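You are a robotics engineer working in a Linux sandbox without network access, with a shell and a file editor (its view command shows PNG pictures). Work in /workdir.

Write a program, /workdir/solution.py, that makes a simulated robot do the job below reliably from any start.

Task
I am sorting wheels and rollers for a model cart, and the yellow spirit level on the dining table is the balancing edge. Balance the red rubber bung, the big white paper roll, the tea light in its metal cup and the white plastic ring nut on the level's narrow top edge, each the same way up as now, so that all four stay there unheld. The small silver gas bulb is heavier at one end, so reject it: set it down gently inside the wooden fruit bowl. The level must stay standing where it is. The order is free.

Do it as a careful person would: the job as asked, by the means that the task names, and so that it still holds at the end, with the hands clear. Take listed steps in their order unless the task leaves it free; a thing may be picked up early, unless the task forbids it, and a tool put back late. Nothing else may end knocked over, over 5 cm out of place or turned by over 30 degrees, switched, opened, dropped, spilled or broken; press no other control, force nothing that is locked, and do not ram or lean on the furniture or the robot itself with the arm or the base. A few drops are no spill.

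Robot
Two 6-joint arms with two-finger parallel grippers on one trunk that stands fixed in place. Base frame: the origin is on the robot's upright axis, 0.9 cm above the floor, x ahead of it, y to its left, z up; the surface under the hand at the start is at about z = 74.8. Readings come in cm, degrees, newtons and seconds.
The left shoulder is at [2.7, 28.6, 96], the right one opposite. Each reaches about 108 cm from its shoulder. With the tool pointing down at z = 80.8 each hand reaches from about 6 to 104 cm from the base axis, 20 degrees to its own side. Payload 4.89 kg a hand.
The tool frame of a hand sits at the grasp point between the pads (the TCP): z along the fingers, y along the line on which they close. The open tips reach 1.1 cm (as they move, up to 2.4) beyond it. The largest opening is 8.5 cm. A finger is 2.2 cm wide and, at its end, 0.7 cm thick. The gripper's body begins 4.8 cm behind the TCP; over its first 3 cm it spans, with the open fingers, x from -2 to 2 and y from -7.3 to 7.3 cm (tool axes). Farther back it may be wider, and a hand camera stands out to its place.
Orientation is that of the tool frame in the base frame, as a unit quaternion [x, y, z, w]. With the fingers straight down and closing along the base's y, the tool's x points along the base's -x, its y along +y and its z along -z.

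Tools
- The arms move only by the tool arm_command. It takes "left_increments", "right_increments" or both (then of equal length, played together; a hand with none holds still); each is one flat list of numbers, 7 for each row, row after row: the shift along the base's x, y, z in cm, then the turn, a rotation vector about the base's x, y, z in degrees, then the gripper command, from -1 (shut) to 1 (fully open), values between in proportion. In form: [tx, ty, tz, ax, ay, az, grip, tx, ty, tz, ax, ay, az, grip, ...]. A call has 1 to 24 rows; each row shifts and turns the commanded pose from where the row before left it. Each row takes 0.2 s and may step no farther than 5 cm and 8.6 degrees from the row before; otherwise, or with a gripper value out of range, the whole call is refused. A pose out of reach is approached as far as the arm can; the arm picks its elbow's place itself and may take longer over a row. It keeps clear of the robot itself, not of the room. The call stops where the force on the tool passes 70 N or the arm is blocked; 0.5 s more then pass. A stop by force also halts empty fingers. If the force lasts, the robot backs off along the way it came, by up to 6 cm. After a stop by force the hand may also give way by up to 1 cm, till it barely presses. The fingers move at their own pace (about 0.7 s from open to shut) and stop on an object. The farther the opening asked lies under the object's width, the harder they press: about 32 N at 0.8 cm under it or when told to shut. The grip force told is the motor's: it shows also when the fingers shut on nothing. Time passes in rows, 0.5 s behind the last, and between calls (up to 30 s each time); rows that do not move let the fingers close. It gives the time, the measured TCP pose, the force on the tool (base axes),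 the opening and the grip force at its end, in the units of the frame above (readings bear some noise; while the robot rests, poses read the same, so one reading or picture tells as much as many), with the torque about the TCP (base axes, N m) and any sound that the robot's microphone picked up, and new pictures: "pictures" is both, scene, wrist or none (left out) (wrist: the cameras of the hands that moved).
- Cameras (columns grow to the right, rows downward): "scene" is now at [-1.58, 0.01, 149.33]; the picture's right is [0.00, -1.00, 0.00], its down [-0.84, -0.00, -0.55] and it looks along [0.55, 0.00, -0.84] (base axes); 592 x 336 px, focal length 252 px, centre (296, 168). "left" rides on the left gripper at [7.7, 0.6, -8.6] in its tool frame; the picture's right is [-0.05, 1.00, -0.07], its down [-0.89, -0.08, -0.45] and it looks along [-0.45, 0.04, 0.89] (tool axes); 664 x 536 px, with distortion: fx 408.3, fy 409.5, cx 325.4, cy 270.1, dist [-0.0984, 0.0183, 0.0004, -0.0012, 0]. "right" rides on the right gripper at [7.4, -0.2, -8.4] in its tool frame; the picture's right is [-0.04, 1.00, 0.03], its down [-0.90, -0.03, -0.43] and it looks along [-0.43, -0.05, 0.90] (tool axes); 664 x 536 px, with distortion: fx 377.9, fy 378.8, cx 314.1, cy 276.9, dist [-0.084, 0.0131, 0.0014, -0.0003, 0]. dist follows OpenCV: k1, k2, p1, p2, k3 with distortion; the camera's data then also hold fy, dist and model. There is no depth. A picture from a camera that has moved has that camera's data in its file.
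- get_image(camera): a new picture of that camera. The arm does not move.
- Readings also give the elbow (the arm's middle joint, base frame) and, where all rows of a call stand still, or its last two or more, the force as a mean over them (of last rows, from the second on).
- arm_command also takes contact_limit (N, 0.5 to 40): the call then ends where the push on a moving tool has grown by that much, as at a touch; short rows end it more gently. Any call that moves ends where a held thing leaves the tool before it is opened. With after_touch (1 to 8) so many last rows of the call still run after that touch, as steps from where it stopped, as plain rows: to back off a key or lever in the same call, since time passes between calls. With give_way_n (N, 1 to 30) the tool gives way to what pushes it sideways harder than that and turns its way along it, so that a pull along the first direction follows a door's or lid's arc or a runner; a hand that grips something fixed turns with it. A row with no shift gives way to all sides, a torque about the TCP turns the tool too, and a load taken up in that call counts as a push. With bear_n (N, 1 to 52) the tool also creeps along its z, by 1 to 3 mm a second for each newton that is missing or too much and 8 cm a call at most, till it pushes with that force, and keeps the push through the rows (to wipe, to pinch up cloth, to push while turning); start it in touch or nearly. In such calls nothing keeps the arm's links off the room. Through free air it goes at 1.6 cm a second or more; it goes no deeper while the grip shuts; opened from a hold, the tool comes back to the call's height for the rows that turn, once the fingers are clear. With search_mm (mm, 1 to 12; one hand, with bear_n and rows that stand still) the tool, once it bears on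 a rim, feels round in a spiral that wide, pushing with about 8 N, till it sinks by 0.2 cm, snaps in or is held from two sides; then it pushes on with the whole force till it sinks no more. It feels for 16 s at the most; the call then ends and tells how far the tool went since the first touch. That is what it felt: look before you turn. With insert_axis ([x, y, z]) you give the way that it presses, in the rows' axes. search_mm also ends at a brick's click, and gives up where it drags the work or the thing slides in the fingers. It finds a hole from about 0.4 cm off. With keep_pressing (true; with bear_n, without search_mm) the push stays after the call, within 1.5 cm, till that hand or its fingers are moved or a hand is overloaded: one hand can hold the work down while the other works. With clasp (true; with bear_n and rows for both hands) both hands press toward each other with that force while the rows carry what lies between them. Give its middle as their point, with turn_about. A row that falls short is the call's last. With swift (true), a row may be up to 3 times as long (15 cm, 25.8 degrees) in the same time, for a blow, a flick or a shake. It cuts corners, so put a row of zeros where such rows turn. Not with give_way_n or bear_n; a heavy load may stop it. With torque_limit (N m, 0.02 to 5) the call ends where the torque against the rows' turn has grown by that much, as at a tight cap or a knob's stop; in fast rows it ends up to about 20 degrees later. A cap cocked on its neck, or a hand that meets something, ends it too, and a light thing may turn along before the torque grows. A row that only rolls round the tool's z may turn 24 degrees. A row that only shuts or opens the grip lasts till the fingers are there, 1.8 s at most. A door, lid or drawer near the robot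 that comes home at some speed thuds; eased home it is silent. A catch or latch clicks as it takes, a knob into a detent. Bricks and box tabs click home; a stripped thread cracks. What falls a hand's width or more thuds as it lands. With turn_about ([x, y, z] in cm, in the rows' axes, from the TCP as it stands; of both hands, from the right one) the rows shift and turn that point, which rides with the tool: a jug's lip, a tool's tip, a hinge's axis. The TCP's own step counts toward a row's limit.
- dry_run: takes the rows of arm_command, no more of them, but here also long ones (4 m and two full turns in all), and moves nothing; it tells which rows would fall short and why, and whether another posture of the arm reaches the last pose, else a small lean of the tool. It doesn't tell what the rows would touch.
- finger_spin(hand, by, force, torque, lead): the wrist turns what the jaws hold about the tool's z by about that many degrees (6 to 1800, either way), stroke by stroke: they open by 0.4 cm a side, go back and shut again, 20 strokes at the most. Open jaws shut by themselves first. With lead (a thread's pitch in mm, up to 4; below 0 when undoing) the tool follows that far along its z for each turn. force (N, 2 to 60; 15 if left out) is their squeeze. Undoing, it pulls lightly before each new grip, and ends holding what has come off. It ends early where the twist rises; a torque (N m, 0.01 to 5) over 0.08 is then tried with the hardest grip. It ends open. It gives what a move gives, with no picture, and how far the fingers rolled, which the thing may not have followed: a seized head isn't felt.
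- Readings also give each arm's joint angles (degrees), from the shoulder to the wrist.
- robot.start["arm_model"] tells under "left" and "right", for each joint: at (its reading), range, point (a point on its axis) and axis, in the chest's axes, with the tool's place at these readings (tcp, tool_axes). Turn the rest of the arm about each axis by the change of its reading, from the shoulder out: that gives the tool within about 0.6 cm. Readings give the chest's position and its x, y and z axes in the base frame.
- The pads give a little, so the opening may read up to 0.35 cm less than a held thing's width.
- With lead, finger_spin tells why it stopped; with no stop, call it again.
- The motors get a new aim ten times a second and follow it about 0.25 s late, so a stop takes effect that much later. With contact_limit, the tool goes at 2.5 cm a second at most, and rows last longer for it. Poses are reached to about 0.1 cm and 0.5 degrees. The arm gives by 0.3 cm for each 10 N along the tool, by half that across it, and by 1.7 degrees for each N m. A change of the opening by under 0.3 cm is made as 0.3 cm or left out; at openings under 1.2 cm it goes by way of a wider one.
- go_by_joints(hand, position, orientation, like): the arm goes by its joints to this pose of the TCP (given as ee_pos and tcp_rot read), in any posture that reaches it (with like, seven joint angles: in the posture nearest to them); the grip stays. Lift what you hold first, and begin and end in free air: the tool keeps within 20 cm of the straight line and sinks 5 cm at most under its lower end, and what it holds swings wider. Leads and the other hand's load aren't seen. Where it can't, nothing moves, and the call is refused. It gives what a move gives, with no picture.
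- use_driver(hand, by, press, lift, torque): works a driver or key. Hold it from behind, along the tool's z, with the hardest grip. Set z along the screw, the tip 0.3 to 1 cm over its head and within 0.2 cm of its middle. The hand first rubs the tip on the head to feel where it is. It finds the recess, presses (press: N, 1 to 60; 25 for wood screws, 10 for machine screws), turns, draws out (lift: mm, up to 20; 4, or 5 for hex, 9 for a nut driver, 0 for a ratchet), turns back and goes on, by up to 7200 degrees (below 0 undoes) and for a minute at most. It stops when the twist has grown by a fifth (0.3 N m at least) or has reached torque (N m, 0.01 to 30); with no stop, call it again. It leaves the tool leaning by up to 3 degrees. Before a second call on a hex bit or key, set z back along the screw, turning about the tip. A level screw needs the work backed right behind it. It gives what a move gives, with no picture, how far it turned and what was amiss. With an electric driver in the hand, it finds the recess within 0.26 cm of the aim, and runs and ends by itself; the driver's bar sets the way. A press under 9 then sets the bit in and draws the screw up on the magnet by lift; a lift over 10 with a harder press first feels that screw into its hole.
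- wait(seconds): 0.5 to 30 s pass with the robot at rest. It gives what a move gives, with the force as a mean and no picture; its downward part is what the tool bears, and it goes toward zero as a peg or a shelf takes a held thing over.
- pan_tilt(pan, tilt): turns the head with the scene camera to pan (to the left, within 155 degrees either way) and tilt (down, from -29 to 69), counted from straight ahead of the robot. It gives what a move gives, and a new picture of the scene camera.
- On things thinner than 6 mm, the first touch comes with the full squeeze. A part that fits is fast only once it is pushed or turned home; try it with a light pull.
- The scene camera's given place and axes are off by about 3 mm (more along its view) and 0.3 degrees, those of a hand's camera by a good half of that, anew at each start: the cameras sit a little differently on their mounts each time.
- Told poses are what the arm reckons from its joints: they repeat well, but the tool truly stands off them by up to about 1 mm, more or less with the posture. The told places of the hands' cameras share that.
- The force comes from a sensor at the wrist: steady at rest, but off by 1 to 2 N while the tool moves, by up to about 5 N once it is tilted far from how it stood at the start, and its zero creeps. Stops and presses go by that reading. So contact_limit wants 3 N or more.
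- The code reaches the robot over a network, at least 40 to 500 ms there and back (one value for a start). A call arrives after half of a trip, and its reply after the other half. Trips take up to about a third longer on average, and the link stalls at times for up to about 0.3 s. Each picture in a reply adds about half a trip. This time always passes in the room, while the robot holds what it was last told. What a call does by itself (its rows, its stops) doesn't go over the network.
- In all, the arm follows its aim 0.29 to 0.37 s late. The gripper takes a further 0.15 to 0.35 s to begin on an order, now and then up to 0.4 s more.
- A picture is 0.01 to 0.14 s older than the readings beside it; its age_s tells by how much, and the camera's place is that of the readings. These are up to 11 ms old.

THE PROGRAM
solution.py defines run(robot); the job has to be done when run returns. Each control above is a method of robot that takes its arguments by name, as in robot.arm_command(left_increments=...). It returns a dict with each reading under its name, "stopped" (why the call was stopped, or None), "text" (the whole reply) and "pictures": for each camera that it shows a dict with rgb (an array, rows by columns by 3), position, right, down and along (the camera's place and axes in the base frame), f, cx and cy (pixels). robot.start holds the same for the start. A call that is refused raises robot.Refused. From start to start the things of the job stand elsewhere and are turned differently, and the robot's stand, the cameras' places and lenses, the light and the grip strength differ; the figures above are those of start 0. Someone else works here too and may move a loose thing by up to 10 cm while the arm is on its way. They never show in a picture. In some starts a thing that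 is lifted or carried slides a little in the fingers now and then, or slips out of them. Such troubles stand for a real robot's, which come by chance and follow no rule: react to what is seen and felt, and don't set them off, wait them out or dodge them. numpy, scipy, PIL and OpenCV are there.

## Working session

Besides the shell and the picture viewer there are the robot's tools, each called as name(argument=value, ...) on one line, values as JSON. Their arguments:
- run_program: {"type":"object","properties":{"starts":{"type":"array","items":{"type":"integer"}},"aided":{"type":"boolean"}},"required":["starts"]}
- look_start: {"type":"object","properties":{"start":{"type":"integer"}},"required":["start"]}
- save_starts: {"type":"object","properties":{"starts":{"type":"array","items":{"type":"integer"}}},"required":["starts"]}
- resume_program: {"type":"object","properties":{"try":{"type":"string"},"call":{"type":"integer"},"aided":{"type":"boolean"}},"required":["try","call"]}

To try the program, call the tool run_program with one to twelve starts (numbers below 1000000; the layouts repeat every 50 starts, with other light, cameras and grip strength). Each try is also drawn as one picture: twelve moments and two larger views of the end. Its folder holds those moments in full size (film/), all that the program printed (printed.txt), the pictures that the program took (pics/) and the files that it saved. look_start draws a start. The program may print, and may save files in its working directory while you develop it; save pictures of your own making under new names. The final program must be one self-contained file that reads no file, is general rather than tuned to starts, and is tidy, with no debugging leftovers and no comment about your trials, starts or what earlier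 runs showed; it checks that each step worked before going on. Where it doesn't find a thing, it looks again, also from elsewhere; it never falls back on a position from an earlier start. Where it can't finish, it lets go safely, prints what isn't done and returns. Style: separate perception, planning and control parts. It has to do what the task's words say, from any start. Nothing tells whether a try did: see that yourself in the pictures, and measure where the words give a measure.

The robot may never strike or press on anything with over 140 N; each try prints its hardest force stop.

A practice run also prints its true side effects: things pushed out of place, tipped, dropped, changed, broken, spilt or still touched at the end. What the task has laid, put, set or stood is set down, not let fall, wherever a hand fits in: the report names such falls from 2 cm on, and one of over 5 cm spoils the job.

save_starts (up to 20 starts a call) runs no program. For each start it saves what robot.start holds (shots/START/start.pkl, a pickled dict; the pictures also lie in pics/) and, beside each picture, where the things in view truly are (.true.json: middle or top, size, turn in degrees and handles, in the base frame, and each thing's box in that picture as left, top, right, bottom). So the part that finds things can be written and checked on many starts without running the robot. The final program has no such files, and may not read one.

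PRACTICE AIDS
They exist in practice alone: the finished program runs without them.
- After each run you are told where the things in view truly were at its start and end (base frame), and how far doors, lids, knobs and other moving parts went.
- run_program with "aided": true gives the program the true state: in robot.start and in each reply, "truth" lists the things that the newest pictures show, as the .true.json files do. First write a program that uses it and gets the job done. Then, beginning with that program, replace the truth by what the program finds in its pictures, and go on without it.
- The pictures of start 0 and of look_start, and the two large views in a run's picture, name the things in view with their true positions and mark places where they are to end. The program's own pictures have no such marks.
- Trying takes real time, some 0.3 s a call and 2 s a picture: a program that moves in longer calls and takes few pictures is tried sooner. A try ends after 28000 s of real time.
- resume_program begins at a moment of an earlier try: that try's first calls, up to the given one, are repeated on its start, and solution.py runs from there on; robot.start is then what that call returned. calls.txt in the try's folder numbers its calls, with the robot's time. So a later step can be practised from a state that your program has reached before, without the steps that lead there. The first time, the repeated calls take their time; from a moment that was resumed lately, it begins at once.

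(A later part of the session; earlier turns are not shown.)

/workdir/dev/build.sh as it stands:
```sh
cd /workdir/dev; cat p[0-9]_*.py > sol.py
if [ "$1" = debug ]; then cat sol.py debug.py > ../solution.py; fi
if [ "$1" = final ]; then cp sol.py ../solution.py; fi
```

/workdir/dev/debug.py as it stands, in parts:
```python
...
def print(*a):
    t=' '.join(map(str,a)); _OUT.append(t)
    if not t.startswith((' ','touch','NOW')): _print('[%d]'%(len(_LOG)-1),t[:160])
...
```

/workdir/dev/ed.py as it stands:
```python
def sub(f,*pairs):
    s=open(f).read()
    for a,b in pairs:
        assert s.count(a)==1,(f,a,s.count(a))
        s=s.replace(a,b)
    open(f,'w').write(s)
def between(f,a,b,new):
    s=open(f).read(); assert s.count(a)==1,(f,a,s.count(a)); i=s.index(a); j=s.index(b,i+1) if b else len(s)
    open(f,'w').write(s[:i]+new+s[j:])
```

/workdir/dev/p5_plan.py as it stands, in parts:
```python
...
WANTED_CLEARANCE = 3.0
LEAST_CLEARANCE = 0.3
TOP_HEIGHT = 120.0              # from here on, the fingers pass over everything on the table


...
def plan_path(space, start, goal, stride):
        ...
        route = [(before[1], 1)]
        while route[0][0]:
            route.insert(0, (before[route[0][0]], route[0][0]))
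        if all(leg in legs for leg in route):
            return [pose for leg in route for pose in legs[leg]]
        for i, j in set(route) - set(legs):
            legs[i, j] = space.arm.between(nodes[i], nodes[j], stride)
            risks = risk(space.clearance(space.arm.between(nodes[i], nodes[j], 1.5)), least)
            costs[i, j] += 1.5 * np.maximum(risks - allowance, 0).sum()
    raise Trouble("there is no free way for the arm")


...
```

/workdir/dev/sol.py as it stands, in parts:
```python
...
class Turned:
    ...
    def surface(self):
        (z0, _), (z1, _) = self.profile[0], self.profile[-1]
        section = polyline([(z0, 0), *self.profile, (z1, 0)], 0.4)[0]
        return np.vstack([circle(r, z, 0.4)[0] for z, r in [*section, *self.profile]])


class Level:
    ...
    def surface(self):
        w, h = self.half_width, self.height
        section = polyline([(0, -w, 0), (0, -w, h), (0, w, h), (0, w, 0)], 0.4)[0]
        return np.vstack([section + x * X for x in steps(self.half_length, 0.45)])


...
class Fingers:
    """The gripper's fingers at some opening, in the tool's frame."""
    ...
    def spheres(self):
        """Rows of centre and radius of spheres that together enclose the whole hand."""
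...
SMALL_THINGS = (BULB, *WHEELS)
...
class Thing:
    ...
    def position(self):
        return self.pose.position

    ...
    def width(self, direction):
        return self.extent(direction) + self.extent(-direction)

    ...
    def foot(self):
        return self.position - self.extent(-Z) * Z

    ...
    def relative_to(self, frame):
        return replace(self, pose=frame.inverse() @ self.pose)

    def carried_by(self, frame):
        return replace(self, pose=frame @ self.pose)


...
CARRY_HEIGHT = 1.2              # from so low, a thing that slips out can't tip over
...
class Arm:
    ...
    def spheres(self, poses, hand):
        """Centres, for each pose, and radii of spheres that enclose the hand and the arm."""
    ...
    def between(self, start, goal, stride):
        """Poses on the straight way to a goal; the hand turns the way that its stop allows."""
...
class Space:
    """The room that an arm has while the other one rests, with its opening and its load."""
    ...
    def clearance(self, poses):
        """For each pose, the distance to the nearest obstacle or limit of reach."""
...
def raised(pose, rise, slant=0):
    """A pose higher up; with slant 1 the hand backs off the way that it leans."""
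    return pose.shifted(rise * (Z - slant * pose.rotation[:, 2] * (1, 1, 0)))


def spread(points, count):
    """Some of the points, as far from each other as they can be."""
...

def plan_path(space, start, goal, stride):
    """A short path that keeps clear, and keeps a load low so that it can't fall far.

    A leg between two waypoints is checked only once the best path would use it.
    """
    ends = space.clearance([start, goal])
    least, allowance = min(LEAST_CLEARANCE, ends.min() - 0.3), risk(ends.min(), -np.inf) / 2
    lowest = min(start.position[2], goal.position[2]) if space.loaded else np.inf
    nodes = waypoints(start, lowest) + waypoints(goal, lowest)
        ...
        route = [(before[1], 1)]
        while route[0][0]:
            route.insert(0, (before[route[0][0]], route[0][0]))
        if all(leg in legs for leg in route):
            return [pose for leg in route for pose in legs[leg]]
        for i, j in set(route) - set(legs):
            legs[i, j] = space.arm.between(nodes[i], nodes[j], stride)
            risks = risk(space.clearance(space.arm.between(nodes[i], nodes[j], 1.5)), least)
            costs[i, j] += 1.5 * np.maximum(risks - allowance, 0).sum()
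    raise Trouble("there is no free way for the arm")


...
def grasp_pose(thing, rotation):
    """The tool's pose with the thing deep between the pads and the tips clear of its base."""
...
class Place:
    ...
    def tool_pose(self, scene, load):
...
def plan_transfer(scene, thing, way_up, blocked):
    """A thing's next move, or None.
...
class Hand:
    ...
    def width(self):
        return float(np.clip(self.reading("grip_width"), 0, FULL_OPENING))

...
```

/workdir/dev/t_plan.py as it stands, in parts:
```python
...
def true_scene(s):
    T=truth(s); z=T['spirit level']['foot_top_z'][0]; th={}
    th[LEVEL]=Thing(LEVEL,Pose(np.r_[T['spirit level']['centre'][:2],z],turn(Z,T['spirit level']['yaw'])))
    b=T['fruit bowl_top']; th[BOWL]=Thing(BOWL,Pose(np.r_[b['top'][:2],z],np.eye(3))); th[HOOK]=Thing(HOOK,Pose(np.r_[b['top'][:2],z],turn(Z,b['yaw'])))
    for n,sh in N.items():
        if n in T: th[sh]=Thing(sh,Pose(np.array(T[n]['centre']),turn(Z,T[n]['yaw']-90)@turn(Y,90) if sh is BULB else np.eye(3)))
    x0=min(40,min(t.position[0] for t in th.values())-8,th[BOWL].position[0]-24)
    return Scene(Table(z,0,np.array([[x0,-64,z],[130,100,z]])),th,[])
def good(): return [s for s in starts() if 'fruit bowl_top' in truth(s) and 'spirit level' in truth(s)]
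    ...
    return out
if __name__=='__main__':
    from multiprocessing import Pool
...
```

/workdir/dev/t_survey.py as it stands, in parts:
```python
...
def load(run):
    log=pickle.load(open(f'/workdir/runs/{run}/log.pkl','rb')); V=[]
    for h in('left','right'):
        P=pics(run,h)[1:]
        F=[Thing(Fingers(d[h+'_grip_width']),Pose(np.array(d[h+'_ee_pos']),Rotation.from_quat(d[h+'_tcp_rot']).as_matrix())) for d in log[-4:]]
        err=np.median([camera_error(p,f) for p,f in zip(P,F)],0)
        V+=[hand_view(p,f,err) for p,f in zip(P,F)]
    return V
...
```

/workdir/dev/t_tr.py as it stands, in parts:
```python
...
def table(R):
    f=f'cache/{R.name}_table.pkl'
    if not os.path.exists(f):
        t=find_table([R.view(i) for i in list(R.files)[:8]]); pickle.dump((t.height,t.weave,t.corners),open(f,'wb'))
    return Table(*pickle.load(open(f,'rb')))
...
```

```bash
cd /workdir/dev; cat > t_graze.py <<'E'
import sys,time,numpy as np,pickle,os,types
import t_plan as tp
from sol import *
import sol, inspect
src=inspect.getsource(plan_path)
def variant(w):
    g=dict(vars(sol)); exec(src.replace('+= 1.5 * np.max','+= %s * np.max'%w),g); return g['plan_path']
V=[(1.5,0),(1.5,0.8),(5,0),(5,0.8),(12,0.8)]
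def space(sc,arm,load,slide,n=40):
    sp=Space(sc,arm,load.width(Y),load); s=load.surface()
    sp.hand=np.vstack([Fingers(load.width(Y)).spheres(),np.pad(spread(np.vstack([s,s+slide*Z]),n),((0,0),(0,1)))]); return sp
def go(s):
    sc=tp.true_scene(s); out=[]
    for sh in SMALL_THINGS:
        t=sc.things.get(sh)
        if not t: continue
        pl=plan_transfer(sc,t,t.stance,[])
        if not pl: continue
        g=grasp_pose(t,pl.rotation); load=t.relative_to(g); q=pl.place.tool_pose(sc,load)
        a,b=raised(g,CARRY_HEIGHT),raised(q,pl.place.approach,1); ev=space(sc,pl.arm,load,0,150); row=[]
        for w,sl in V:
            t0=time.time()
            try: p=variant(w)(space(sc,pl.arm,load,sl),a,b,2)
            except Trouble: row.append((np.nan,)*4); continue
            dt=time.time()-t0
            fine=[x for u,v in pairwise([a]+p) for x in pl.arm.between(u,v,0.4)]
            row.append((ev.clearance(fine).min(),sum(load.carried_by(x).foot[2]>sc.table.height+2.7 for x in p),max(x.position[2] for x in p)-b.position[2],dt))
        out.append((s,sh.name,row)); sc.things[sh]=load.carried_by(q)
    return out
if __name__=='__main__':
    from multiprocessing import Pool
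    R=[x for o in Pool(2).map(go,tp.good()) for x in o]
    for sh in SMALL_THINGS:
        A=np.array([r for s,n,r in R if n==sh.name]); print(sh.name,len(A))
        for k,v in enumerate(V):
            print('  ',v,'clear pct0/10/25/50',np.nanpercentile(A[:,k,0],(0,10,25,50)).round(2),'rows high %.1f max %d'%(np.nanmean(A[:,k,1]),np.nanmax(A[:,k,1])),'over %.1f max %.0f'%(np.nanmean(A[:,k,2]),np.nanmax(A[:,k,2])),'t %.1f/%.1f'%(np.nanmean(A[:,k,3]),np.nanmax(A[:,k,3])),'fail',np.isnan(A[:,k,0]).sum())
E
time python3 t_graze.py
```

```text
gas bulb 38
   (1.5, 0) clear pct0/10/25/50 [0.06 0.31 0.5  0.8 ] rows high 17.0 max 39 over 0.2 max 6 t 0.4/3.9 fail 0
   (1.5, 0.8) clear pct0/10/25/50 [0.19 0.31 0.68 0.95] rows high 17.6 max 39 over 0.2 max 6 t 0.5/3.8 fail 0
   (5, 0) clear pct0/10/25/50 [0.25 0.83 0.95 1.05] rows high 18.9 max 39 over 0.2 max 6 t 0.6/5.9 fail 0
   (5, 0.8) clear pct0/10/25/50 [0.25 0.83 0.95 1.1 ] rows high 19.7 max 39 over 0.5 max 6 t 0.7/6.1 fail 0
   (12, 0.8) clear pct0/10/25/50 [0.76 0.89 0.96 1.12] rows high 20.3 max 43 over 0.9 max 13 t 0.7/7.2 fail 0
ring nut 38
   (1.5, 0) clear pct0/10/25/50 [0.71 1.37 1.5  1.5 ] rows high 7.0 max 10 over 0.1 max 1 t 0.1/0.4 fail 0
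   (1.5, 0.8) clear pct0/10/25/50 [0.71 1.11 1.5  1.5 ] rows high 6.7 max 9 over 0.0 max 1 t 0.1/0.2 fail 0
   (5, 0) clear pct0/10/25/50 [1.5 1.5 1.5 1.5] rows high 7.4 max 11 over 0.2 max 1 t 0.2/0.7 fail 0
   (5, 0.8) clear pct0/10/25/50 [1.09 1.41 1.5  1.5 ] rows high 9.2 max 12 over 2.9 max 3 t 0.2/0.7 fail 0
   (12, 0.8) clear pct0/10/25/50 [1.35 1.48 1.5  1.5 ] rows high 9.4 max 12 over 3.0 max 3 t 0.3/0.8 fail 0
tea light 38
   (1.5, 0) clear pct0/10/25/50 [1.33 1.8  1.8  1.8 ] rows high 7.1 max 10 over 0.0 max 0 t 0.1/0.3 fail 0
   (1.5, 0.8) clear pct0/10/25/50 [0.46 1.27 1.8  1.8 ] rows high 6.9 max 10 over 0.0 max 0 t 0.1/0.3 fail 0
   (5, 0) clear pct0/10/25/50 [1.58 1.8  1.8  1.8 ] rows high 7.2 max 11 over 0.0 max 0 t 0.1/0.4 fail 0
   (5, 0.8) clear pct0/10/25/50 [1.33 1.57 1.8  1.8 ] rows high 8.4 max 13 over 1.8 max 3 t 0.2/0.4 fail 0
   (12, 0.8) clear pct0/10/25/50 [1.57 1.8  1.8  1.8 ] rows high 9.5 max 13 over 3.0 max 3 t 0.3/0.5 fail 0
rubber bung 38
   (1.5, 0) clear pct0/10/25/50 [1.61 2.16 2.32 2.34] rows high 7.8 max 12 over 0.0 max 0 t 0.1/0.3 fail 0
   (1.5, 0.8) clear pct0/10/25/50 [1.61 2.03 2.29 2.34] rows high 7.8 max 12 over 0.0 max 0 t 0.1/0.3 fail 0
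   (5, 0) clear pct0/10/25/50 [2.19 2.34 2.34 2.35] rows high 7.9 max 12 over 0.0 max 0 t 0.1/0.4 fail 0
   (5, 0.8) clear pct0/10/25/50 [1.8  2.27 2.34 2.35] rows high 7.9 max 13 over 0.0 max 0 t 0.1/0.4 fail 0
   (12, 0.8) clear pct0/10/25/50 [2.34 2.34 2.34 2.35] rows high 8.1 max 13 over 0.0 max 0 t 0.2/0.5 fail 0
paper roll 38
   (1.5, 0) clear pct0/10/25/50 [1.38 1.51 1.51 1.53] rows high 8.7 max 10 over 0.0 max 0 t 0.1/0.3 fail 0
   (1.5, 0.8) clear pct0/10/25/50 [1.38 1.51 1.51 1.53] rows high 8.8 max 10 over 0.0 max 0 t 0.1/0.3 fail 0
   (5, 0) clear pct0/10/25/50 [1.81 2.38 2.77 3.  ] rows high 10.3 max 14 over 0.0 max 0 t 0.1/0.2 fail 0
   (5, 0.8) clear pct0/10/25/50 [2.44 2.75 2.98 3.15] rows high 10.5 max 14 over 0.0 max 0 t 0.1/0.3 fail 0
   (12, 0.8) clear pct0/10/25/50 [2.44 2.75 3.06 3.37] rows high 10.6 max 14 over 0.0 max 0 t 0.1/0.3 fail 0
real	3m20.283s
user	6m27.727s
sys	0m0.531s
```

```bash
cd /workdir/dev; python3 - <<'E'
s=open('t_graze.py').read()
s=s.replace("V=[(1.5,0),(1.5,0.8),(5,0),(5,0.8),(12,0.8)]","V=[(1.5,0),(5,0),(8,0),(12,0),(20,0)]")
s=s.replace("-b.position[2],dt))","-b.position[2],dt,min(ev.obstacles[0][0].query(load.carried_by(x).surface())[0].min() for x in fine)))").replace("(np.nan,)*4","(np.nan,)*5")
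s=s.replace("'rows high","'load',np.nanpercentile(A[:,k,4],(0,10,25,50)).round(2),'rows high")
open('t_graze.py','w').write(s)
E
time python3 t_graze.py
```

```text
gas bulb 38
   (1.5, 0) clear pct0/10/25/50 [0.06 0.31 0.5  0.8 ] load [0.06 0.28 0.58 0.94] rows high 17.0 max 39 over 0.2 max 6 t 0.4/3.9 fail 0
   (5, 0) clear pct0/10/25/50 [0.25 0.83 0.95 1.05] load [0.9  1.06 1.17 1.59] rows high 18.9 max 39 over 0.2 max 6 t 0.6/6.4 fail 0
   (8, 0) clear pct0/10/25/50 [0.76 0.89 0.96 1.12] load [0.97 1.26 1.51 1.84] rows high 19.9 max 42 over 0.5 max 13 t 0.7/7.4 fail 0
   (12, 0) clear pct0/10/25/50 [0.76 0.89 0.96 1.12] load [0.97 1.29 1.58 2.03] rows high 20.1 max 42 over 0.5 max 13 t 0.7/7.7 fail 0
   (20, 0) clear pct0/10/25/50 [0.76 0.89 0.96 1.12] load [1.26 1.33 1.74 2.05] rows high 20.5 max 46 over 0.9 max 29 t 0.7/8.2 fail 0
ring nut 38
   (1.5, 0) clear pct0/10/25/50 [0.71 1.37 1.5  1.5 ] load [1.05 1.49 1.5  1.5 ] rows high 7.0 max 10 over 0.1 max 1 t 0.1/0.4 fail 0
   (5, 0) clear pct0/10/25/50 [1.5 1.5 1.5 1.5] load [1.49 1.5  1.5  1.5 ] rows high 7.4 max 11 over 0.2 max 1 t 0.2/0.7 fail 0
   (8, 0) clear pct0/10/25/50 [1.5 1.5 1.5 1.5] load [1.5 1.5 1.5 1.5] rows high 8.3 max 13 over 1.6 max 3 t 0.2/0.7 fail 0
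   (12, 0) clear pct0/10/25/50 [1.5 1.5 1.5 1.5] load [1.5 1.5 1.5 1.5] rows high 9.2 max 13 over 2.6 max 3 t 0.2/0.8 fail 0
   (20, 0) clear pct0/10/25/50 [1.5 1.5 1.5 1.5] load [1.5 1.5 1.5 1.5] rows high 9.4 max 13 over 2.9 max 3 t 0.3/0.8 fail 0
tea light 38
   (1.5, 0) clear pct0/10/25/50 [1.33 1.8  1.8  1.8 ] load [1.5 1.8 1.8 1.8] rows high 7.1 max 10 over 0.0 max 0 t 0.1/0.3 fail 0
   (5, 0) clear pct0/10/25/50 [1.58 1.8  1.8  1.8 ] load [1.56 1.8  1.8  1.8 ] rows high 7.2 max 11 over 0.0 max 0 t 0.1/0.4 fail 0
   (8, 0) clear pct0/10/25/50 [1.8 1.8 1.8 1.8] load [1.8 1.8 1.8 1.8] rows high 7.5 max 13 over 0.0 max 0 t 0.2/0.5 fail 0
   (12, 0) clear pct0/10/25/50 [1.8 1.8 1.8 1.8] load [1.8 1.8 1.8 1.8] rows high 7.9 max 13 over 0.8 max 3 t 0.2/0.5 fail 0
   (20, 0) clear pct0/10/25/50 [1.8 1.8 1.8 1.8] load [1.8 1.8 1.8 1.8] rows high 9.6 max 13 over 3.0 max 3 t 0.3/0.5 fail 0
rubber bung 38
   (1.5, 0) clear pct0/10/25/50 [1.61 2.16 2.32 2.34] load [1.65 2.69 3.1  3.1 ] rows high 7.8 max 12 over 0.0 max 0 t 0.1/0.3 fail 0
   (5, 0) clear pct0/10/25/50 [2.19 2.34 2.34 2.35] load [2.61 2.76 3.1  3.1 ] rows high 7.9 max 12 over 0.0 max 0 t 0.1/0.4 fail 0
   (8, 0) clear pct0/10/25/50 [2.34 2.34 2.35 2.36] load [2.61 2.76 3.07 3.1 ] rows high 8.1 max 12 over 0.0 max 0 t 0.1/0.4 fail 0
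   (12, 0) clear pct0/10/25/50 [2.34 2.34 2.35 2.6 ] load [2.61 2.76 3.1  3.1 ] rows high 8.2 max 12 over 0.0 max 0 t 0.2/0.4 fail 0
   (20, 0) clear pct0/10/25/50 [2.34 2.35 2.66 3.1 ] load [2.61 2.76 3.1  3.1 ] rows high 8.8 max 12 over 0.0 max 0 t 0.2/0.4 fail 0
paper roll 38
   (1.5, 0) clear pct0/10/25/50 [1.38 1.51 1.51 1.53] load [1.33 1.6  2.86 2.87] rows high 8.7 max 10 over 0.0 max 0 t 0.1/0.2 fail 0
   (5, 0) clear pct0/10/25/50 [1.81 2.38 2.77 3.  ] load [1.81 2.49 2.86 3.21] rows high 10.3 max 14 over 0.0 max 0 t 0.1/0.2 fail 0
   (8, 0) clear pct0/10/25/50 [2.09 2.66 2.83 3.06] load [2.09 2.76 2.94 3.3 ] rows high 10.4 max 14 over 0.0 max 0 t 0.1/0.2 fail 0
   (12, 0) clear pct0/10/25/50 [2.09 2.7  2.84 3.06] load [2.09 2.8  2.97 3.31] rows high 10.4 max 14 over 0.0 max 0 t 0.1/0.2 fail 0
   (20, 0) clear pct0/10/25/50 [2.44 2.75 2.86 3.07] load [2.56 2.81 3.04 3.31] rows high 10.4 max 14 over 0.0 max 0 t 0.1/0.2 fail 0
real	4m49.466s
user	9m22.052s
sys	0m0.668s
```

```bash
cd /workdir/dev; python3 - <<'E'
from ed import sub
sub('p5_plan.py',("LEAST_CLEARANCE = 0.3\n","LEAST_CLEARANCE = 0.3\nRISK_WEIGHT = 6.0               # length of the detour that is worth one unit less of risk\n"),
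 ("costs[i, j] += 1.5 * np.maximum","costs[i, j] += RISK_WEIGHT * np.maximum"))
E
sh build.sh final; diff ../solution.py ../runs/020_start49/solution.py; python3 t_44.py | sed -n 7,9p; python3 t_plan.py | grep -c "NOPLAN\|!!!"
```

```text
832d831
< RISK_WEIGHT = 6.0               # length of the detour that is worth one unit less of risk
1015c1014
<             costs[i, j] += RISK_WEIGHT * np.maximum(risks - allowance, 0).sum()
---
>             costs[i, j] += 1.5 * np.maximum(risks - allowance, 0).sum()
load [-0.58 -0.04  1.86] [-0.84 -0.04  2.18]
at bowl [-0.87 -0.04  2.37]
44
0
```

run_program(starts=[244,301,305,309,313,317,322,326,330,334,342,347], aided=false)

```text
start 244: the program ran to its end; ended at 482 s after 214 calls; force stops 0; side effects: none; picture: runs/026_start244/film.png
truly, at the start (base frame, cm): rubber bung middle [42.6, 19.7, 76.3], turned 156.0 degrees; spirit level middle [70.1, -10.9, 77.5], turned -90.0 degrees; new tag roll middle [51.9, -2.9, 77.1], turned -71.0 degrees; tea light middle [47.3, -19.3, 75.6], turned -53.0 degrees; tap back nut middle [77.7, -38.5, 75.5], turned -89.0 degrees; gas bulb middle [63.3, 17.3, 75.8], turned 40.0 degrees; fruit bowl top [66.5, 42.2, 76.1], turned -63.0 degrees; fruit bowl middle [66.5, 42.2, 93.2], turned -63.0 degrees; comb middle [80.3, 12.2, 75.2], turned -32.0 degrees
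truly, at the end (base frame, cm): rubber bung middle [70.0, 7.0, 81.5], turned 157.0 degrees; spirit level middle [70.1, -10.9, 77.5], turned -90.0 degrees; new tag roll middle [70.1, -4.4, 82.3], turned -69.0 degrees; tea light middle [70.1, -17.3, 80.8], turned -52.0 degrees; tap back nut middle [70.2, -29.0, 80.7], turned -90.0 degrees; gas bulb middle [63.3, 17.3, 75.8], turned 40.0 degrees; fruit bowl top [66.5, 42.2, 76.1], turned -63.0 degrees
Not done: the gas bulb has not been set down in the bowl.

start 301: the program ran to its end; ended at 537 s after 203 calls; force stops 0; side effects: none; picture: runs/026_start301/film.png
truly, at the start (base frame, cm): rubber bung middle [40.6, 13.1, 77.0], turned -6.0 degrees; spirit level middle [73.2, -27.5, 78.2], turned 87.0 degrees; new tag roll middle [62.1, -7.2, 77.9], turned -10.0 degrees; tea light middle [46.8, -12.0, 76.4], turned -40.0 degrees; tap back nut middle [54.3, -33.3, 76.2], turned 85.0 degrees; gas bulb middle [61.1, 8.6, 76.5], turned 115.0 degrees; fruit bowl top [72.8, 32.4, 76.8], turned -40.0 degrees; fruit bowl middle [72.8, 32.4, 94.0], turned -40.0 degrees; lip balm middle [92.8, -47.0, 77.1], turned -100.0 degrees
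truly, at the end (base frame, cm): rubber bung middle [73.5, -21.4, 82.2], turned 11.0 degrees; spirit level middle [73.2, -27.5, 78.2], turned 87.0 degrees; new tag roll middle [72.2, -45.2, 83.1], turned -27.0 degrees; tea light middle [74.2, -9.5, 81.6], turned -43.0 degrees; tap back nut middle [72.9, -33.7, 81.4], turned 83.0 degrees; gas bulb middle [69.4, 30.6, 77.7], turned 110.0 degrees; fruit bowl top [72.8, 32.4, 76.8], turned -40.0 degrees
Looking again: paper roll: stopped in row 12 (right hand): the held thing left the tool
Done: the four wheels stand on the level and the bulb lies in the bowl.

start 305: the program ran to its end; ended at 431 s after 182 calls; force stops 0; side effects: none; picture: runs/026_start305/film.png
truly, at the start (base frame, cm): rubber bung middle [73.1, 10.2, 77.1], turned 131.0 degrees; spirit level middle [70.9, -20.9, 78.3], turned -96.0 degrees; new tag roll middle [59.9, -2.6, 78.0], turned 86.0 degrees; tea light middle [49.2, -41.6, 76.5], turned 45.0 degrees; tap back nut middle [37.8, -39.6, 76.3], turned 124.0 degrees; gas bulb middle [65.9, 9.7, 76.6], turned 167.0 degrees; fruit bowl top [77.5, 31.4, 76.9], turned -44.0 degrees; fruit bowl middle [77.5, 31.4, 94.1], turned -44.0 degrees
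truly, at the end (base frame, cm): rubber bung middle [72.7, -3.0, 82.3], turned -162.0 degrees; spirit level middle [70.9, -20.9, 78.3], turned -96.0 degrees; new tag roll middle [71.4, -14.4, 83.2], turned 91.0 degrees; tea light middle [70.2, -27.3, 81.7], turned 49.0 degrees; tap back nut middle [69.0, -39.1, 81.5], turned 144.0 degrees; gas bulb middle [75.4, 28.1, 77.8], turned 150.0 degrees; fruit bowl top [77.5, 31.4, 76.9], turned -44.0 degrees
Looking again: rubber bung: it doesn't rest where and as it did
Done: the four wheels stand on the level and the bulb lies in the bowl.

start 309: the program ran to its end; ended at 361 s after 165 calls; force stops 0; side effects: none; picture: runs/026_start309/film.png
truly, at the start (base frame, cm): rubber bung middle [35.4, -0.9, 77.2], turned 140.0 degrees; spirit level middle [64.5, -18.5, 78.4], turned -93.0 degrees; new tag roll middle [46.3, 0.5, 78.1], turned -99.0 degrees; tea light middle [53.0, -17.0, 76.6], turned -80.0 degrees; tap back nut middle [71.9, -41.7, 76.4], turned 2.0 degrees; gas bulb middle [40.2, 31.3, 76.7], turned -151.0 degrees; fruit bowl top [68.7, 34.1, 77.0], turned -72.0 degrees; lip balm middle [89.9, -38.6, 77.3], turned -76.0 degrees; fruit bowl middle [68.7, 34.1, 94.1], turned -72.0 degrees; comb middle [79.7, 3.9, 76.1], turned -80.0 degrees; memory stick middle [98.7, -39.2, 76.8], turned 16.0 degrees; notepad middle [97.7, -53.2, 76.2], turned -89.0 degrees; pen middle [100.1, -53.7, 77.2], turned -28.0 degrees
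truly, at the end (base frame, cm): rubber bung middle [65.5, -0.7, 82.4], turned 167.0 degrees; spirit level middle [64.5, -18.5, 78.4], turned -93.0 degrees; new tag roll middle [64.2, -24.8, 83.3], turned -102.0 degrees; tea light middle [64.9, -12.4, 81.8], turned -83.0 degrees; tap back nut middle [63.5, -36.6, 81.6], turned -33.0 degrees; gas bulb middle [64.9, 34.2, 77.9], turned 70.0 degrees; fruit bowl top [68.7, 34.1, 77.0], turned -72.0 degrees
Done: the four wheels stand on the level and the bulb lies in the bowl.

start 313: the program ran to its end; ended at 380 s after 161 calls; force stops 0; side effects: none; picture: runs/026_start313/film.png
truly, at the start (base frame, cm): rubber bung middle [51.2, 5.2, 76.2], turned -167.0 degrees; spirit level middle [77.6, -0.4, 77.4], turned -84.0 degrees; new tag roll middle [69.5, -15.5, 77.0], turned -136.0 degrees; tea light middle [65.7, 10.8, 75.5], turned -68.0 degrees; tap back nut middle [54.6, -0.6, 75.4], turned -83.0 degrees; gas bulb middle [41.0, 8.5, 75.7], turned -101.0 degrees; fruit bowl top [58.7, 44.7, 76.0], turned 102.0 degrees; fruit bowl middle [58.7, 44.7, 93.1], turned 102.0 degrees
truly, at the end (base frame, cm): rubber bung middle [79.6, -18.7, 81.4], turned -171.0 degrees; spirit level middle [77.6, -0.4, 77.4], turned -84.0 degrees; new tag roll middle [75.8, 17.5, 82.2], turned -90.0 degrees; tea light middle [78.3, -6.5, 80.7], turned -72.0 degrees; tap back nut middle [77.0, 6.0, 80.6], turned -85.0 degrees; gas bulb middle [55.4, 42.5, 76.8], turned 130.0 degrees; fruit bowl top [58.7, 44.7, 76.0], turned 102.0 degrees
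Done: the four wheels stand on the level and the bulb lies in the bowl.

start 317: the program ran to its end; ended at 359 s after 156 calls; force stops 0; side effects: none; picture: runs/026_start317/film.png
truly, at the start (base frame, cm): rubber bung middle [38.2, 18.4, 76.5], turned -61.0 degrees; spirit level middle [65.2, -9.5, 77.7], turned -102.0 degrees; new tag roll middle [32.7, -3.5, 77.3], turned -10.0 degrees; tea light middle [30.6, -14.6, 75.8], turned 79.0 degrees; tap back nut middle [45.8, -21.4, 75.7], turned -10.0 degrees; gas bulb middle [35.1, 27.5, 76.0], turned -17.0 degrees; fruit bowl top [56.1, 45.2, 76.3], turned -100.0 degrees; fruit bowl middle [56.1, 45.2, 93.4], turned -100.0 degrees; lip balm middle [84.4, -43.5, 76.6], turned -94.0 degrees; comb middle [84.8, -0.1, 75.4], turned -34.0 degrees
truly, at the end (base frame, cm): rubber bung middle [68.9, 7.9, 81.7], turned -61.0 degrees; spirit level middle [65.2, -9.5, 77.7], turned -102.0 degrees; new tag roll middle [66.6, -3.4, 82.5], turned -12.0 degrees; tea light middle [61.4, -27.3, 81.0], turned 76.0 degrees; tap back nut middle [64.0, -15.6, 80.9], turned -12.0 degrees; gas bulb middle [56.0, 49.6, 77.2], turned -50.0 degrees; fruit bowl top [56.1, 45.2, 76.3], turned -100.0 degrees
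Done: the four wheels stand on the level and the bulb lies in the bowl.

start 322: the program ran to its end; ended at 381 s after 165 calls; force stops 0; side effects: none; picture: runs/026_start322/film.png
truly, at the start (base frame, cm): rubber bung middle [33.6, 3.8, 77.0], turned 27.0 degrees; spirit level middle [67.6, -24.3, 78.2], turned -96.0 degrees; new tag roll middle [62.7, -4.3, 77.9], turned -108.0 degrees; tea light middle [58.3, -28.8, 76.4], turned 76.0 degrees; tap back nut middle [53.5, -44.2, 76.2], turned 104.0 degrees; gas bulb middle [43.3, 4.3, 76.5], turned -67.0 degrees; fruit bowl top [58.1, 30.4, 76.8], turned -6.0 degrees; fruit bowl middle [58.1, 30.4, 94.0], turned -6.0 degrees; lip balm middle [83.7, -55.5, 77.1], turned -113.0 degrees
truly, at the end (base frame, cm): rubber bung middle [68.2, -18.0, 82.2], turned 39.0 degrees; spirit level middle [67.6, -24.3, 78.2], turned -96.0 degrees; new tag roll middle [69.5, -6.6, 83.1], turned -34.0 degrees; tea light middle [66.7, -30.5, 81.6], turned 129.0 degrees; tap back nut middle [65.4, -42.6, 81.4], turned 104.0 degrees; gas bulb middle [56.4, 27.2, 77.7], turned -29.0 degrees; fruit bowl top [58.1, 30.4, 76.8], turned -6.0 degrees
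Done: the four wheels stand on the level and the bulb lies in the bowl.

start 326: the program ran to its end; ended at 433 s after 188 calls; force stops 0; side effects: none; picture: runs/026_start326/film.png
truly, at the start (base frame, cm): rubber bung middle [66.7, -5.3, 76.5], turned 178.0 degrees; spirit level middle [71.8, -1.6, 77.7], turned -83.0 degrees; new tag roll middle [42.1, 0.4, 77.3], turned -31.0 degrees; tea light middle [56.3, -36.7, 75.8], turned -7.0 degrees; tap back nut middle [46.9, -43.6, 75.7], turned -20.0 degrees; gas bulb middle [40.8, 18.4, 76.0], turned -101.0 degrees; fruit bowl top [49.3, 52.4, 76.3], turned -121.0 degrees; lip balm middle [94.2, -19.9, 76.6], turned -51.0 degrees; comb middle [89.0, 24.2, 75.4], turned -45.0 degrees; fruit bowl middle [49.3, 52.4, 93.4], turned -121.0 degrees; memory stick middle [107.5, -20.1, 75.6], turned -23.0 degrees
truly, at the end (base frame, cm): rubber bung middle [71.0, 4.8, 81.7], turned -86.0 degrees; spirit level middle [71.8, -1.6, 77.7], turned -83.0 degrees; new tag roll middle [69.8, 16.3, 82.5], turned -32.0 degrees; tea light middle [72.5, -8.1, 81.0], turned -10.0 degrees; tap back nut middle [73.9, -19.6, 80.9], turned -24.0 degrees; gas bulb middle [47.1, 55.7, 77.1], turned 10.0 degrees; fruit bowl top [49.3, 52.4, 76.3], turned -121.0 degrees
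Looking again: paper roll: it doesn't rest where and as it did
Done: the four wheels stand on the level and the bulb lies in the bowl.

start 330: the program ran to its end; ended at 459 s after 190 calls; force stops 0; side effects: none; picture: runs/026_start330/film.png
truly, at the start (base frame, cm): rubber bung middle [34.5, 8.6, 76.8], turned 128.0 degrees; spirit level middle [71.9, -8.2, 78.0], turned -87.0 degrees; new tag roll middle [44.5, -9.1, 77.6], turned -179.0 degrees; tea light middle [63.8, -5.8, 76.1], turned -27.0 degrees; tap back nut middle [46.1, -36.9, 76.0], turned 53.0 degrees; gas bulb middle [53.7, 20.5, 76.3], turned -69.0 degrees; fruit bowl top [52.7, 49.5, 76.6], turned 64.0 degrees; fruit bowl middle [52.7, 49.5, 93.7], turned 64.0 degrees; lip balm middle [97.6, -27.5, 76.9], turned -105.0 degrees; memory stick middle [105.6, -29.2, 76.4], turned 12.0 degrees
truly, at the end (base frame, cm): rubber bung middle [70.8, 10.0, 82.0], turned 132.0 degrees; spirit level middle [71.9, -8.2, 78.0], turned -87.0 degrees; new tag roll middle [72.3, -14.6, 82.8], turned -175.0 degrees; tea light middle [71.4, -1.8, 81.3], turned -94.0 degrees; tap back nut middle [72.9, -26.1, 81.2], turned 57.0 degrees; gas bulb middle [51.2, 46.0, 77.5], turned -170.0 degrees; fruit bowl top [52.7, 49.5, 76.6], turned 64.0 degrees
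Looking again: ring nut: it doesn't rest where and as it did
Done: the four wheels stand on the level and the bulb lies in the bowl.

start 334: the program ran to its end; ended at 500 s after 224 calls; force stops 0; side effects: none; picture: runs/026_start334/film.png
truly, at the start (base frame, cm): rubber bung middle [52.1, -2.3, 77.3], turned 105.0 degrees; spirit level middle [65.7, -26.5, 78.5], turned -111.0 degrees; new tag roll middle [36.6, -15.4, 78.2], turned 91.0 degrees; tea light middle [57.5, -16.3, 76.7], turned 118.0 degrees; tap back nut middle [70.6, -53.4, 76.5], turned -128.0 degrees; gas bulb middle [39.3, 14.1, 76.8], turned -27.0 degrees; fruit bowl top [52.3, 36.4, 77.1], turned 1.0 degrees; lip balm middle [90.1, -48.1, 77.4], turned -82.0 degrees; fruit bowl middle [52.3, 36.4, 94.3], turned 1.0 degrees
truly, at the end (base frame, cm): rubber bung middle [67.9, -20.8, 82.5], turned 102.0 degrees; spirit level middle [65.7, -26.5, 78.5], turned -111.0 degrees; new tag roll middle [63.4, -32.5, 83.4], turned 90.0 degrees; tea light middle [72.3, -9.8, 81.9], turned 116.0 degrees; tap back nut middle [59.2, -43.3, 81.7], turned -130.0 degrees; gas bulb middle [50.3, 33.2, 78.0], turned -30.0 degrees; fruit bowl top [52.3, 36.4, 77.1], turned 1.0 degrees
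Looking again: gas bulb: it doesn't rest where and as it did
Looking again: gas bulb: stopped in row 4 (left hand): the held thing left the tool
Done: the four wheels stand on the level and the bulb lies in the bowl.

start 342: the program ran to its end; ended at 421 s after 183 calls; force stops 0; side effects: none; picture: runs/026_start342/film.png
truly, at the start (base frame, cm): rubber bung middle [51.2, -16.9, 77.4], turned 63.0 degrees; spirit level middle [74.3, -21.4, 78.6], turned -94.0 degrees; new tag roll middle [57.3, 0.7, 78.3], turned 143.0 degrees; tea light middle [62.6, -31.0, 76.8], turned -151.0 degrees; tap back nut middle [74.3, -51.8, 76.6], turned -144.0 degrees; gas bulb middle [39.4, 1.9, 76.9], turned 9.0 degrees; fruit bowl top [63.4, 23.0, 77.2], turned 101.0 degrees; fruit bowl middle [63.4, 23.0, 94.4], turned 101.0 degrees; comb middle [91.3, 4.9, 76.3], turned -35.0 degrees
truly, at the end (base frame, cm): rubber bung middle [74.7, -15.4, 82.6], turned 58.0 degrees; spirit level middle [74.3, -21.4, 78.6], turned -94.0 degrees; new tag roll middle [75.6, -3.6, 83.5], turned 136.0 degrees; tea light middle [73.8, -27.9, 82.0], turned -155.0 degrees; tap back nut middle [73.0, -39.4, 81.8], turned -151.0 degrees; gas bulb middle [59.9, 21.3, 78.1], turned -50.0 degrees; fruit bowl top [63.4, 23.0, 77.2], turned 101.0 degrees
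Looking again: ring nut: it doesn't rest where and as it did
Done: the four wheels stand on the level and the bulb lies in the bowl.

start 347: the program ran to its end; ended at 465 s after 199 calls; force stops 0; side effects: none; picture: runs/026_start347/film.png
truly, at the start (base frame, cm): rubber bung middle [44.9, -1.8, 78.0], turned -13.0 degrees; spirit level middle [67.7, -17.6, 79.2], turned 88.0 degrees; new tag roll middle [60.4, -23.5, 78.8], turned 61.0 degrees; tea light middle [46.8, -38.2, 77.3], turned 96.0 degrees; tap back nut middle [56.9, -46.4, 77.2], turned 111.0 degrees; gas bulb middle [57.1, 14.6, 77.5], turned -147.0 degrees; fruit bowl top [59.4, 41.8, 77.8], turned 12.0 degrees; comb middle [81.0, 9.6, 76.9], turned -72.0 degrees; fruit bowl middle [59.4, 41.8, 94.9], turned 12.0 degrees
truly, at the end (base frame, cm): rubber bung middle [68.3, 0.4, 83.2], turned -15.0 degrees; spirit level middle [67.7, -17.6, 79.2], turned 88.0 degrees; new tag roll middle [67.5, -24.0, 84.0], turned -10.0 degrees; tea light middle [68.0, -11.3, 82.5], turned 95.0 degrees; tap back nut middle [67.2, -35.6, 82.4], turned 121.0 degrees; gas bulb middle [57.5, 44.9, 78.6], turned -130.0 degrees; fruit bowl top [59.4, 41.8, 77.8], turned 12.0 degrees
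Looking again: ring nut: stopped in row 7 (right hand): the held thing left the tool
Done: the four wheels stand on the level and the bulb lies in the bowl.
The ring nut fell on the way and may have turned over unseen.
```

```bash
cd /workdir/dev; ls ../runs/026_start244/pics/*.png | xargs -n1 basename | sed 's/.png//' | tr '\n' ' '; echo; cat rl.py; cat t_sv.py; cat t_bulb4.py; cat t_rank.py
```

```text
000_left 000_right 000_scene 008_right 010_right 013_right 016_right 019_left 022_left 025_left 027_left 031_left 034_left 040_right 042_right 045_right 047_right 051_left 054_left 056_left 059_left 063_left 065_left 070_right 073_right 075_right 078_right 081_left 084_left 087_left 089_left 093_left 095_left 098_left 100_left 130_left 132_left 137_left 139_left 142_left 151_left 153_left 158_left 160_left 163_left 170_left 173_left 177_left 181_right 183_right 185_right 187_right 191_left 193_left 195_left 197_left 201_left 203_left 208_right 210_right 220_right 222_right 226_right 230_right 232_right 234_right 236_right 239_left 242_left 244_left 246_left 249_left 251_left 
"""run logs"""
from common import *
from sol import *
import sys,time
SH={s.name:s for s in (*WHEELS,BULB,LEVEL,BOWL,HOOK)}
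NAMES={BUNG:'rubber bung',ROLL:'new tag roll',TEA_LIGHT:'tea light',NUT:'tap back nut',BULB:'gas bulb',LEVEL:'spirit level',BOWL:'fruit bowl',HOOK:'fruit bowl'}
def unpack(x):
    if isinstance(x,tuple) and x[0]=='thing': return Thing(SH[x[1]],Pose(x[2],x[3]),x[4],x[5])
    if isinstance(x,tuple) and x[0]=='pose': return Pose(x[1],x[2])
    return x
class Run:
    def __init__(s,name):
        s.name=name; s.L=pickle.load(open(f'/workdir/runs/{name}/log.pkl','rb')); s.files={}; s.hand={}; s.T=[]; T={}
        for h in('left','right'):
            F=sorted(glob.glob(f'/workdir/runs/{name}/pics/*_{h}.png')); I=[i for i,d in enumerate(s.L) if h in d['pictures']]
            if len(F)<len(I): I=I[1:]
            assert len(F)==len(I),(name,h,len(F),len(I))
            for i,f in zip(I,F):
                if i: s.files[i]=f; s.hand[i]=h
        for d in s.L:
            T={**T,**{t['name']:t for t in d.get('truth') or [] if 'centre' in t}}; s.T.append(T)
        s.files=dict(sorted(s.files.items())); s._err={}
    def picture(s,i): return {**s.L[i]['pictures'][s.hand[i]],'rgb':cv2.imread(s.files[i])[:,:,::-1].copy()}
    def tool(s,i,h=None): h=h or s.hand[i]; d=s.L[i]; return Pose(np.array(d[h+'_ee_pos']),Rotation.from_quat(d[h+'_tcp_rot']).as_matrix())
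    def width(s,i): return min(s.L[i][s.hand[i]+'_grip_width'],8.5)
    def fingers(s,i): return Thing(Fingers(s.width(i)),s.tool(i))
    def error(s,h):
        f=f'/workdir/dev/cache/{s.name}_{h}.npy'
        if h not in s._err:
            if not os.path.exists(f): np.save(f,np.median([camera_error(s.picture(i),s.fingers(i)) for i in [i for i in s.files if s.hand[i]==h][:4]],0))
            s._err[h]=np.load(f)
        return s._err[h]
    def view(s,i): return hand_view(s.picture(i),s.fingers(i),s.error(s.hand[i]))
    def calls(s,fn):
        return [(i,[unpack(x) for x in a],unpack(r)) for i,d in enumerate(s.L) for n,a,r in d.get('perc',[]) if n==fn]
    def true(s,i,sh):
        t=s.T[i][NAMES[sh]]; c=np.array(t['centre'],float)
        if sh in(LEVEL,BOWL,HOOK): c[2]=t['foot_top_z'][0]
        return Thing(sh,Pose(c,turn(Z,t['yaw']-90)@turn(Y,90) if sh is BULB else turn(Z,t['yaw'])))
def runs(*pats): return [os.path.basename(os.path.dirname(f)) for p in pats for f in sorted(glob.glob(f'/workdir/runs/{p}/log.pkl'))]
def draw(view,things=(),cols=((0,255,0),(255,0,0),(0,255,255)),mask=True):
    im=np.clip((np.exp(view.colour[:,:,::-1])-.07)*200,0,255).astype(np.uint8).copy()
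    if mask: im[cv2.Canny((view.free*255).astype(np.uint8),50,100)>0]=(255,255,0)
    for t,c in zip(things,cols):
        if t is None: continue
        for p in view.project(t.outline(view.eye)[0]): cv2.circle(im,(int(round(p[0])),int(round(p[1]))),1,c,-1)
    return im
def crop(view,im,point,r,size=220,text=''):
    p=view.project(np.array([point]))[0]; k=size/(2*r*view.focal[0]/max((point-view.eye)@view.axes[2],1))
    o=cv2.warpAffine(im,np.float32([[k,0,size/2-k*p[0]],[0,k,size/2-k*p[1]]]),(size,size),flags=cv2.INTER_CUBIC)
    cv2.putText(o,text,(2,12),0,.42,(0,0,0),3); cv2.putText(o,text,(2,12),0,.42,(0,255,255),1); return o
"""big things in all surveys"""
from rl import *
from t_survey import load
cv2.setNumThreads(1)
def true_of(T,sh):
    t=T[NAMES[sh]]; c=np.array(t['centre'],float)
    if sh in(LEVEL,BOWL,HOOK): c[2]=t['foot_top_z'][0]
    return Thing(sh,Pose(c,turn(Z,t['yaw']-90)@turn(Y,90) if sh is BULB else turn(Z,t['yaw'])))
def surveys(final=False): return [(n,k) for n in runs('004_*','01*') for k in((1,) if final else (0,)) if not(k and (n[:3]=='004' or n in('010_start2','010_start4','010_start5','010_start6')))]
def get(n,k):
    if n[:3]=='004': return load(n),[],truth(int(n[9:])),None
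    R=Run(n); I=list(R.files)[-10:] if k else list(R.files)[:10]
    return [R.view(i) for i in I[:8]],[R.view(i) for i in I[8:]],R.T[I[-1]],R
def go(a):
    V,H,T,R=get(*a); tb=find_table(V); lv=find_level(V,tb); bw=find_bowl(V,tb); o=[tb.height-true_of(T,LEVEL).position[2]]
    if lv is None or bw is None: print("NONE",a,o,lv,bw); return [np.nan]*16
    t=true_of(T,LEVEL); o+=[*t.pose.to_local(lv.position)[:2],(heading(lv.pose.rotation[:,0])-T['spirit level']['yaw']+90)%180-90,lv.scale,lv.score]
    o+=[flat_distance(bw.position,true_of(T,BOWL).position),bw.scale,bw.score]
    if H:
        hk=find_hook(H,bw); o+=[(heading(hk.pose.rotation[:,0])-T['fruit bowl']['yaw']+180)%360-180,hk.score,max(np.mean([edge_support(v,g,np.zeros((1,3)),.1) for v in H]) for g in turned_copies(hk,range(20,340,2)))]
        I=list(R.files)[:4]; E=[camera_error(R.picture(i),R.fingers(i)) for i in I]; o+=list(np.median(E,0)-R.error(R.hand[I[0]]))+[np.ptp(E,axis=0).max()]
    else: o+=[np.nan]*7
    return o
if __name__=='__main__':
    from multiprocessing import Pool
    A=np.array(Pool(2).map(go,surveys()+surveys(1)))
    for l,c in zip('dz along across ang scale score bowl_e scale score hook_a score second cx cy cz ptp'.split(),A.T): print(l,np.nanpercentile(c,[0,10,50,90,100]).round(2))
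from rl import *
ims=[]
for name in runs('015*','014*'):
    R=Run(name)
    C=[(i,a,r) for i,a,r in R.calls('track') if a[2].shape is BULB and R.tool(i).position[2]-a[2].foot[2]<7 and flat_distance(R.true(i,BULB).position,a[2].position)<1]
    if not C: continue
    i=C[0][0]; v=R.view(i); t=R.true(i,BULB)
    im=draw(v,mask=False); o=crop(v,im,t.position,4.2,230,name[4:])
    p=v.project(np.array([t.position]))[0]; k=230/(2*4.2*v.focal[0]/max((t.position-v.eye)@v.axes[2],1))
    for q in (v.project(t.outline(v.eye)[0])-p)*k+115: cv2.circle(o,(int(round(q[0])),int(round(q[1]))),0,(0,255,0),-1)
    ims.append(o)
cv2.imwrite('/tmp/a.png',grid(ims,6))
from rl import *
import sol
def one(name):
    R=Run(name); I=list(R.files)[:8]; views=[R.view(i) for i in I]; table=find_table(views); i=I[-1]
    level,bowl=R.true(i,LEVEL),R.true(i,BOWL)
    cloth=[ClothView(v.without([level.surface(),bowl.surface()]),table) for v in views]
    grid = plane_grid(table.height + 1, 0.25)
    flats = laid_flat(cloth, (view.oddness for view in cloth), grid)
    busy = fuse([cv2.GaussianBlur(oddness * free, (0, 0), 5) for oddness, free in flats])
    peaks = (busy == ndimage.maximum_filter(busy, 15)) & (busy > 0.3) & (table.inset(grid) > 0)
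    o=np.argsort(-busy[peaks]); P=grid[peaks][o]; B=busy[peaks][o]; s=''
    for sh in SMALL_THINGS:
        d=flat_distance(P,R.true(i,sh).position); k=np.flatnonzero(d<2.6)
        s+=' %2d/%.2f'%(k[0],B[k[0]]) if len(k) else ' MISS %.1f'%d.min()
    return name+s+' n=%d >.4:%d >.5:%d'%(len(P),(B>.4).sum(),(B>.5).sum())
if __name__=='__main__':
    from multiprocessing import Pool
    print('\n'.join(Pool(2).map(one,runs(*sys.argv[1:]))))
```

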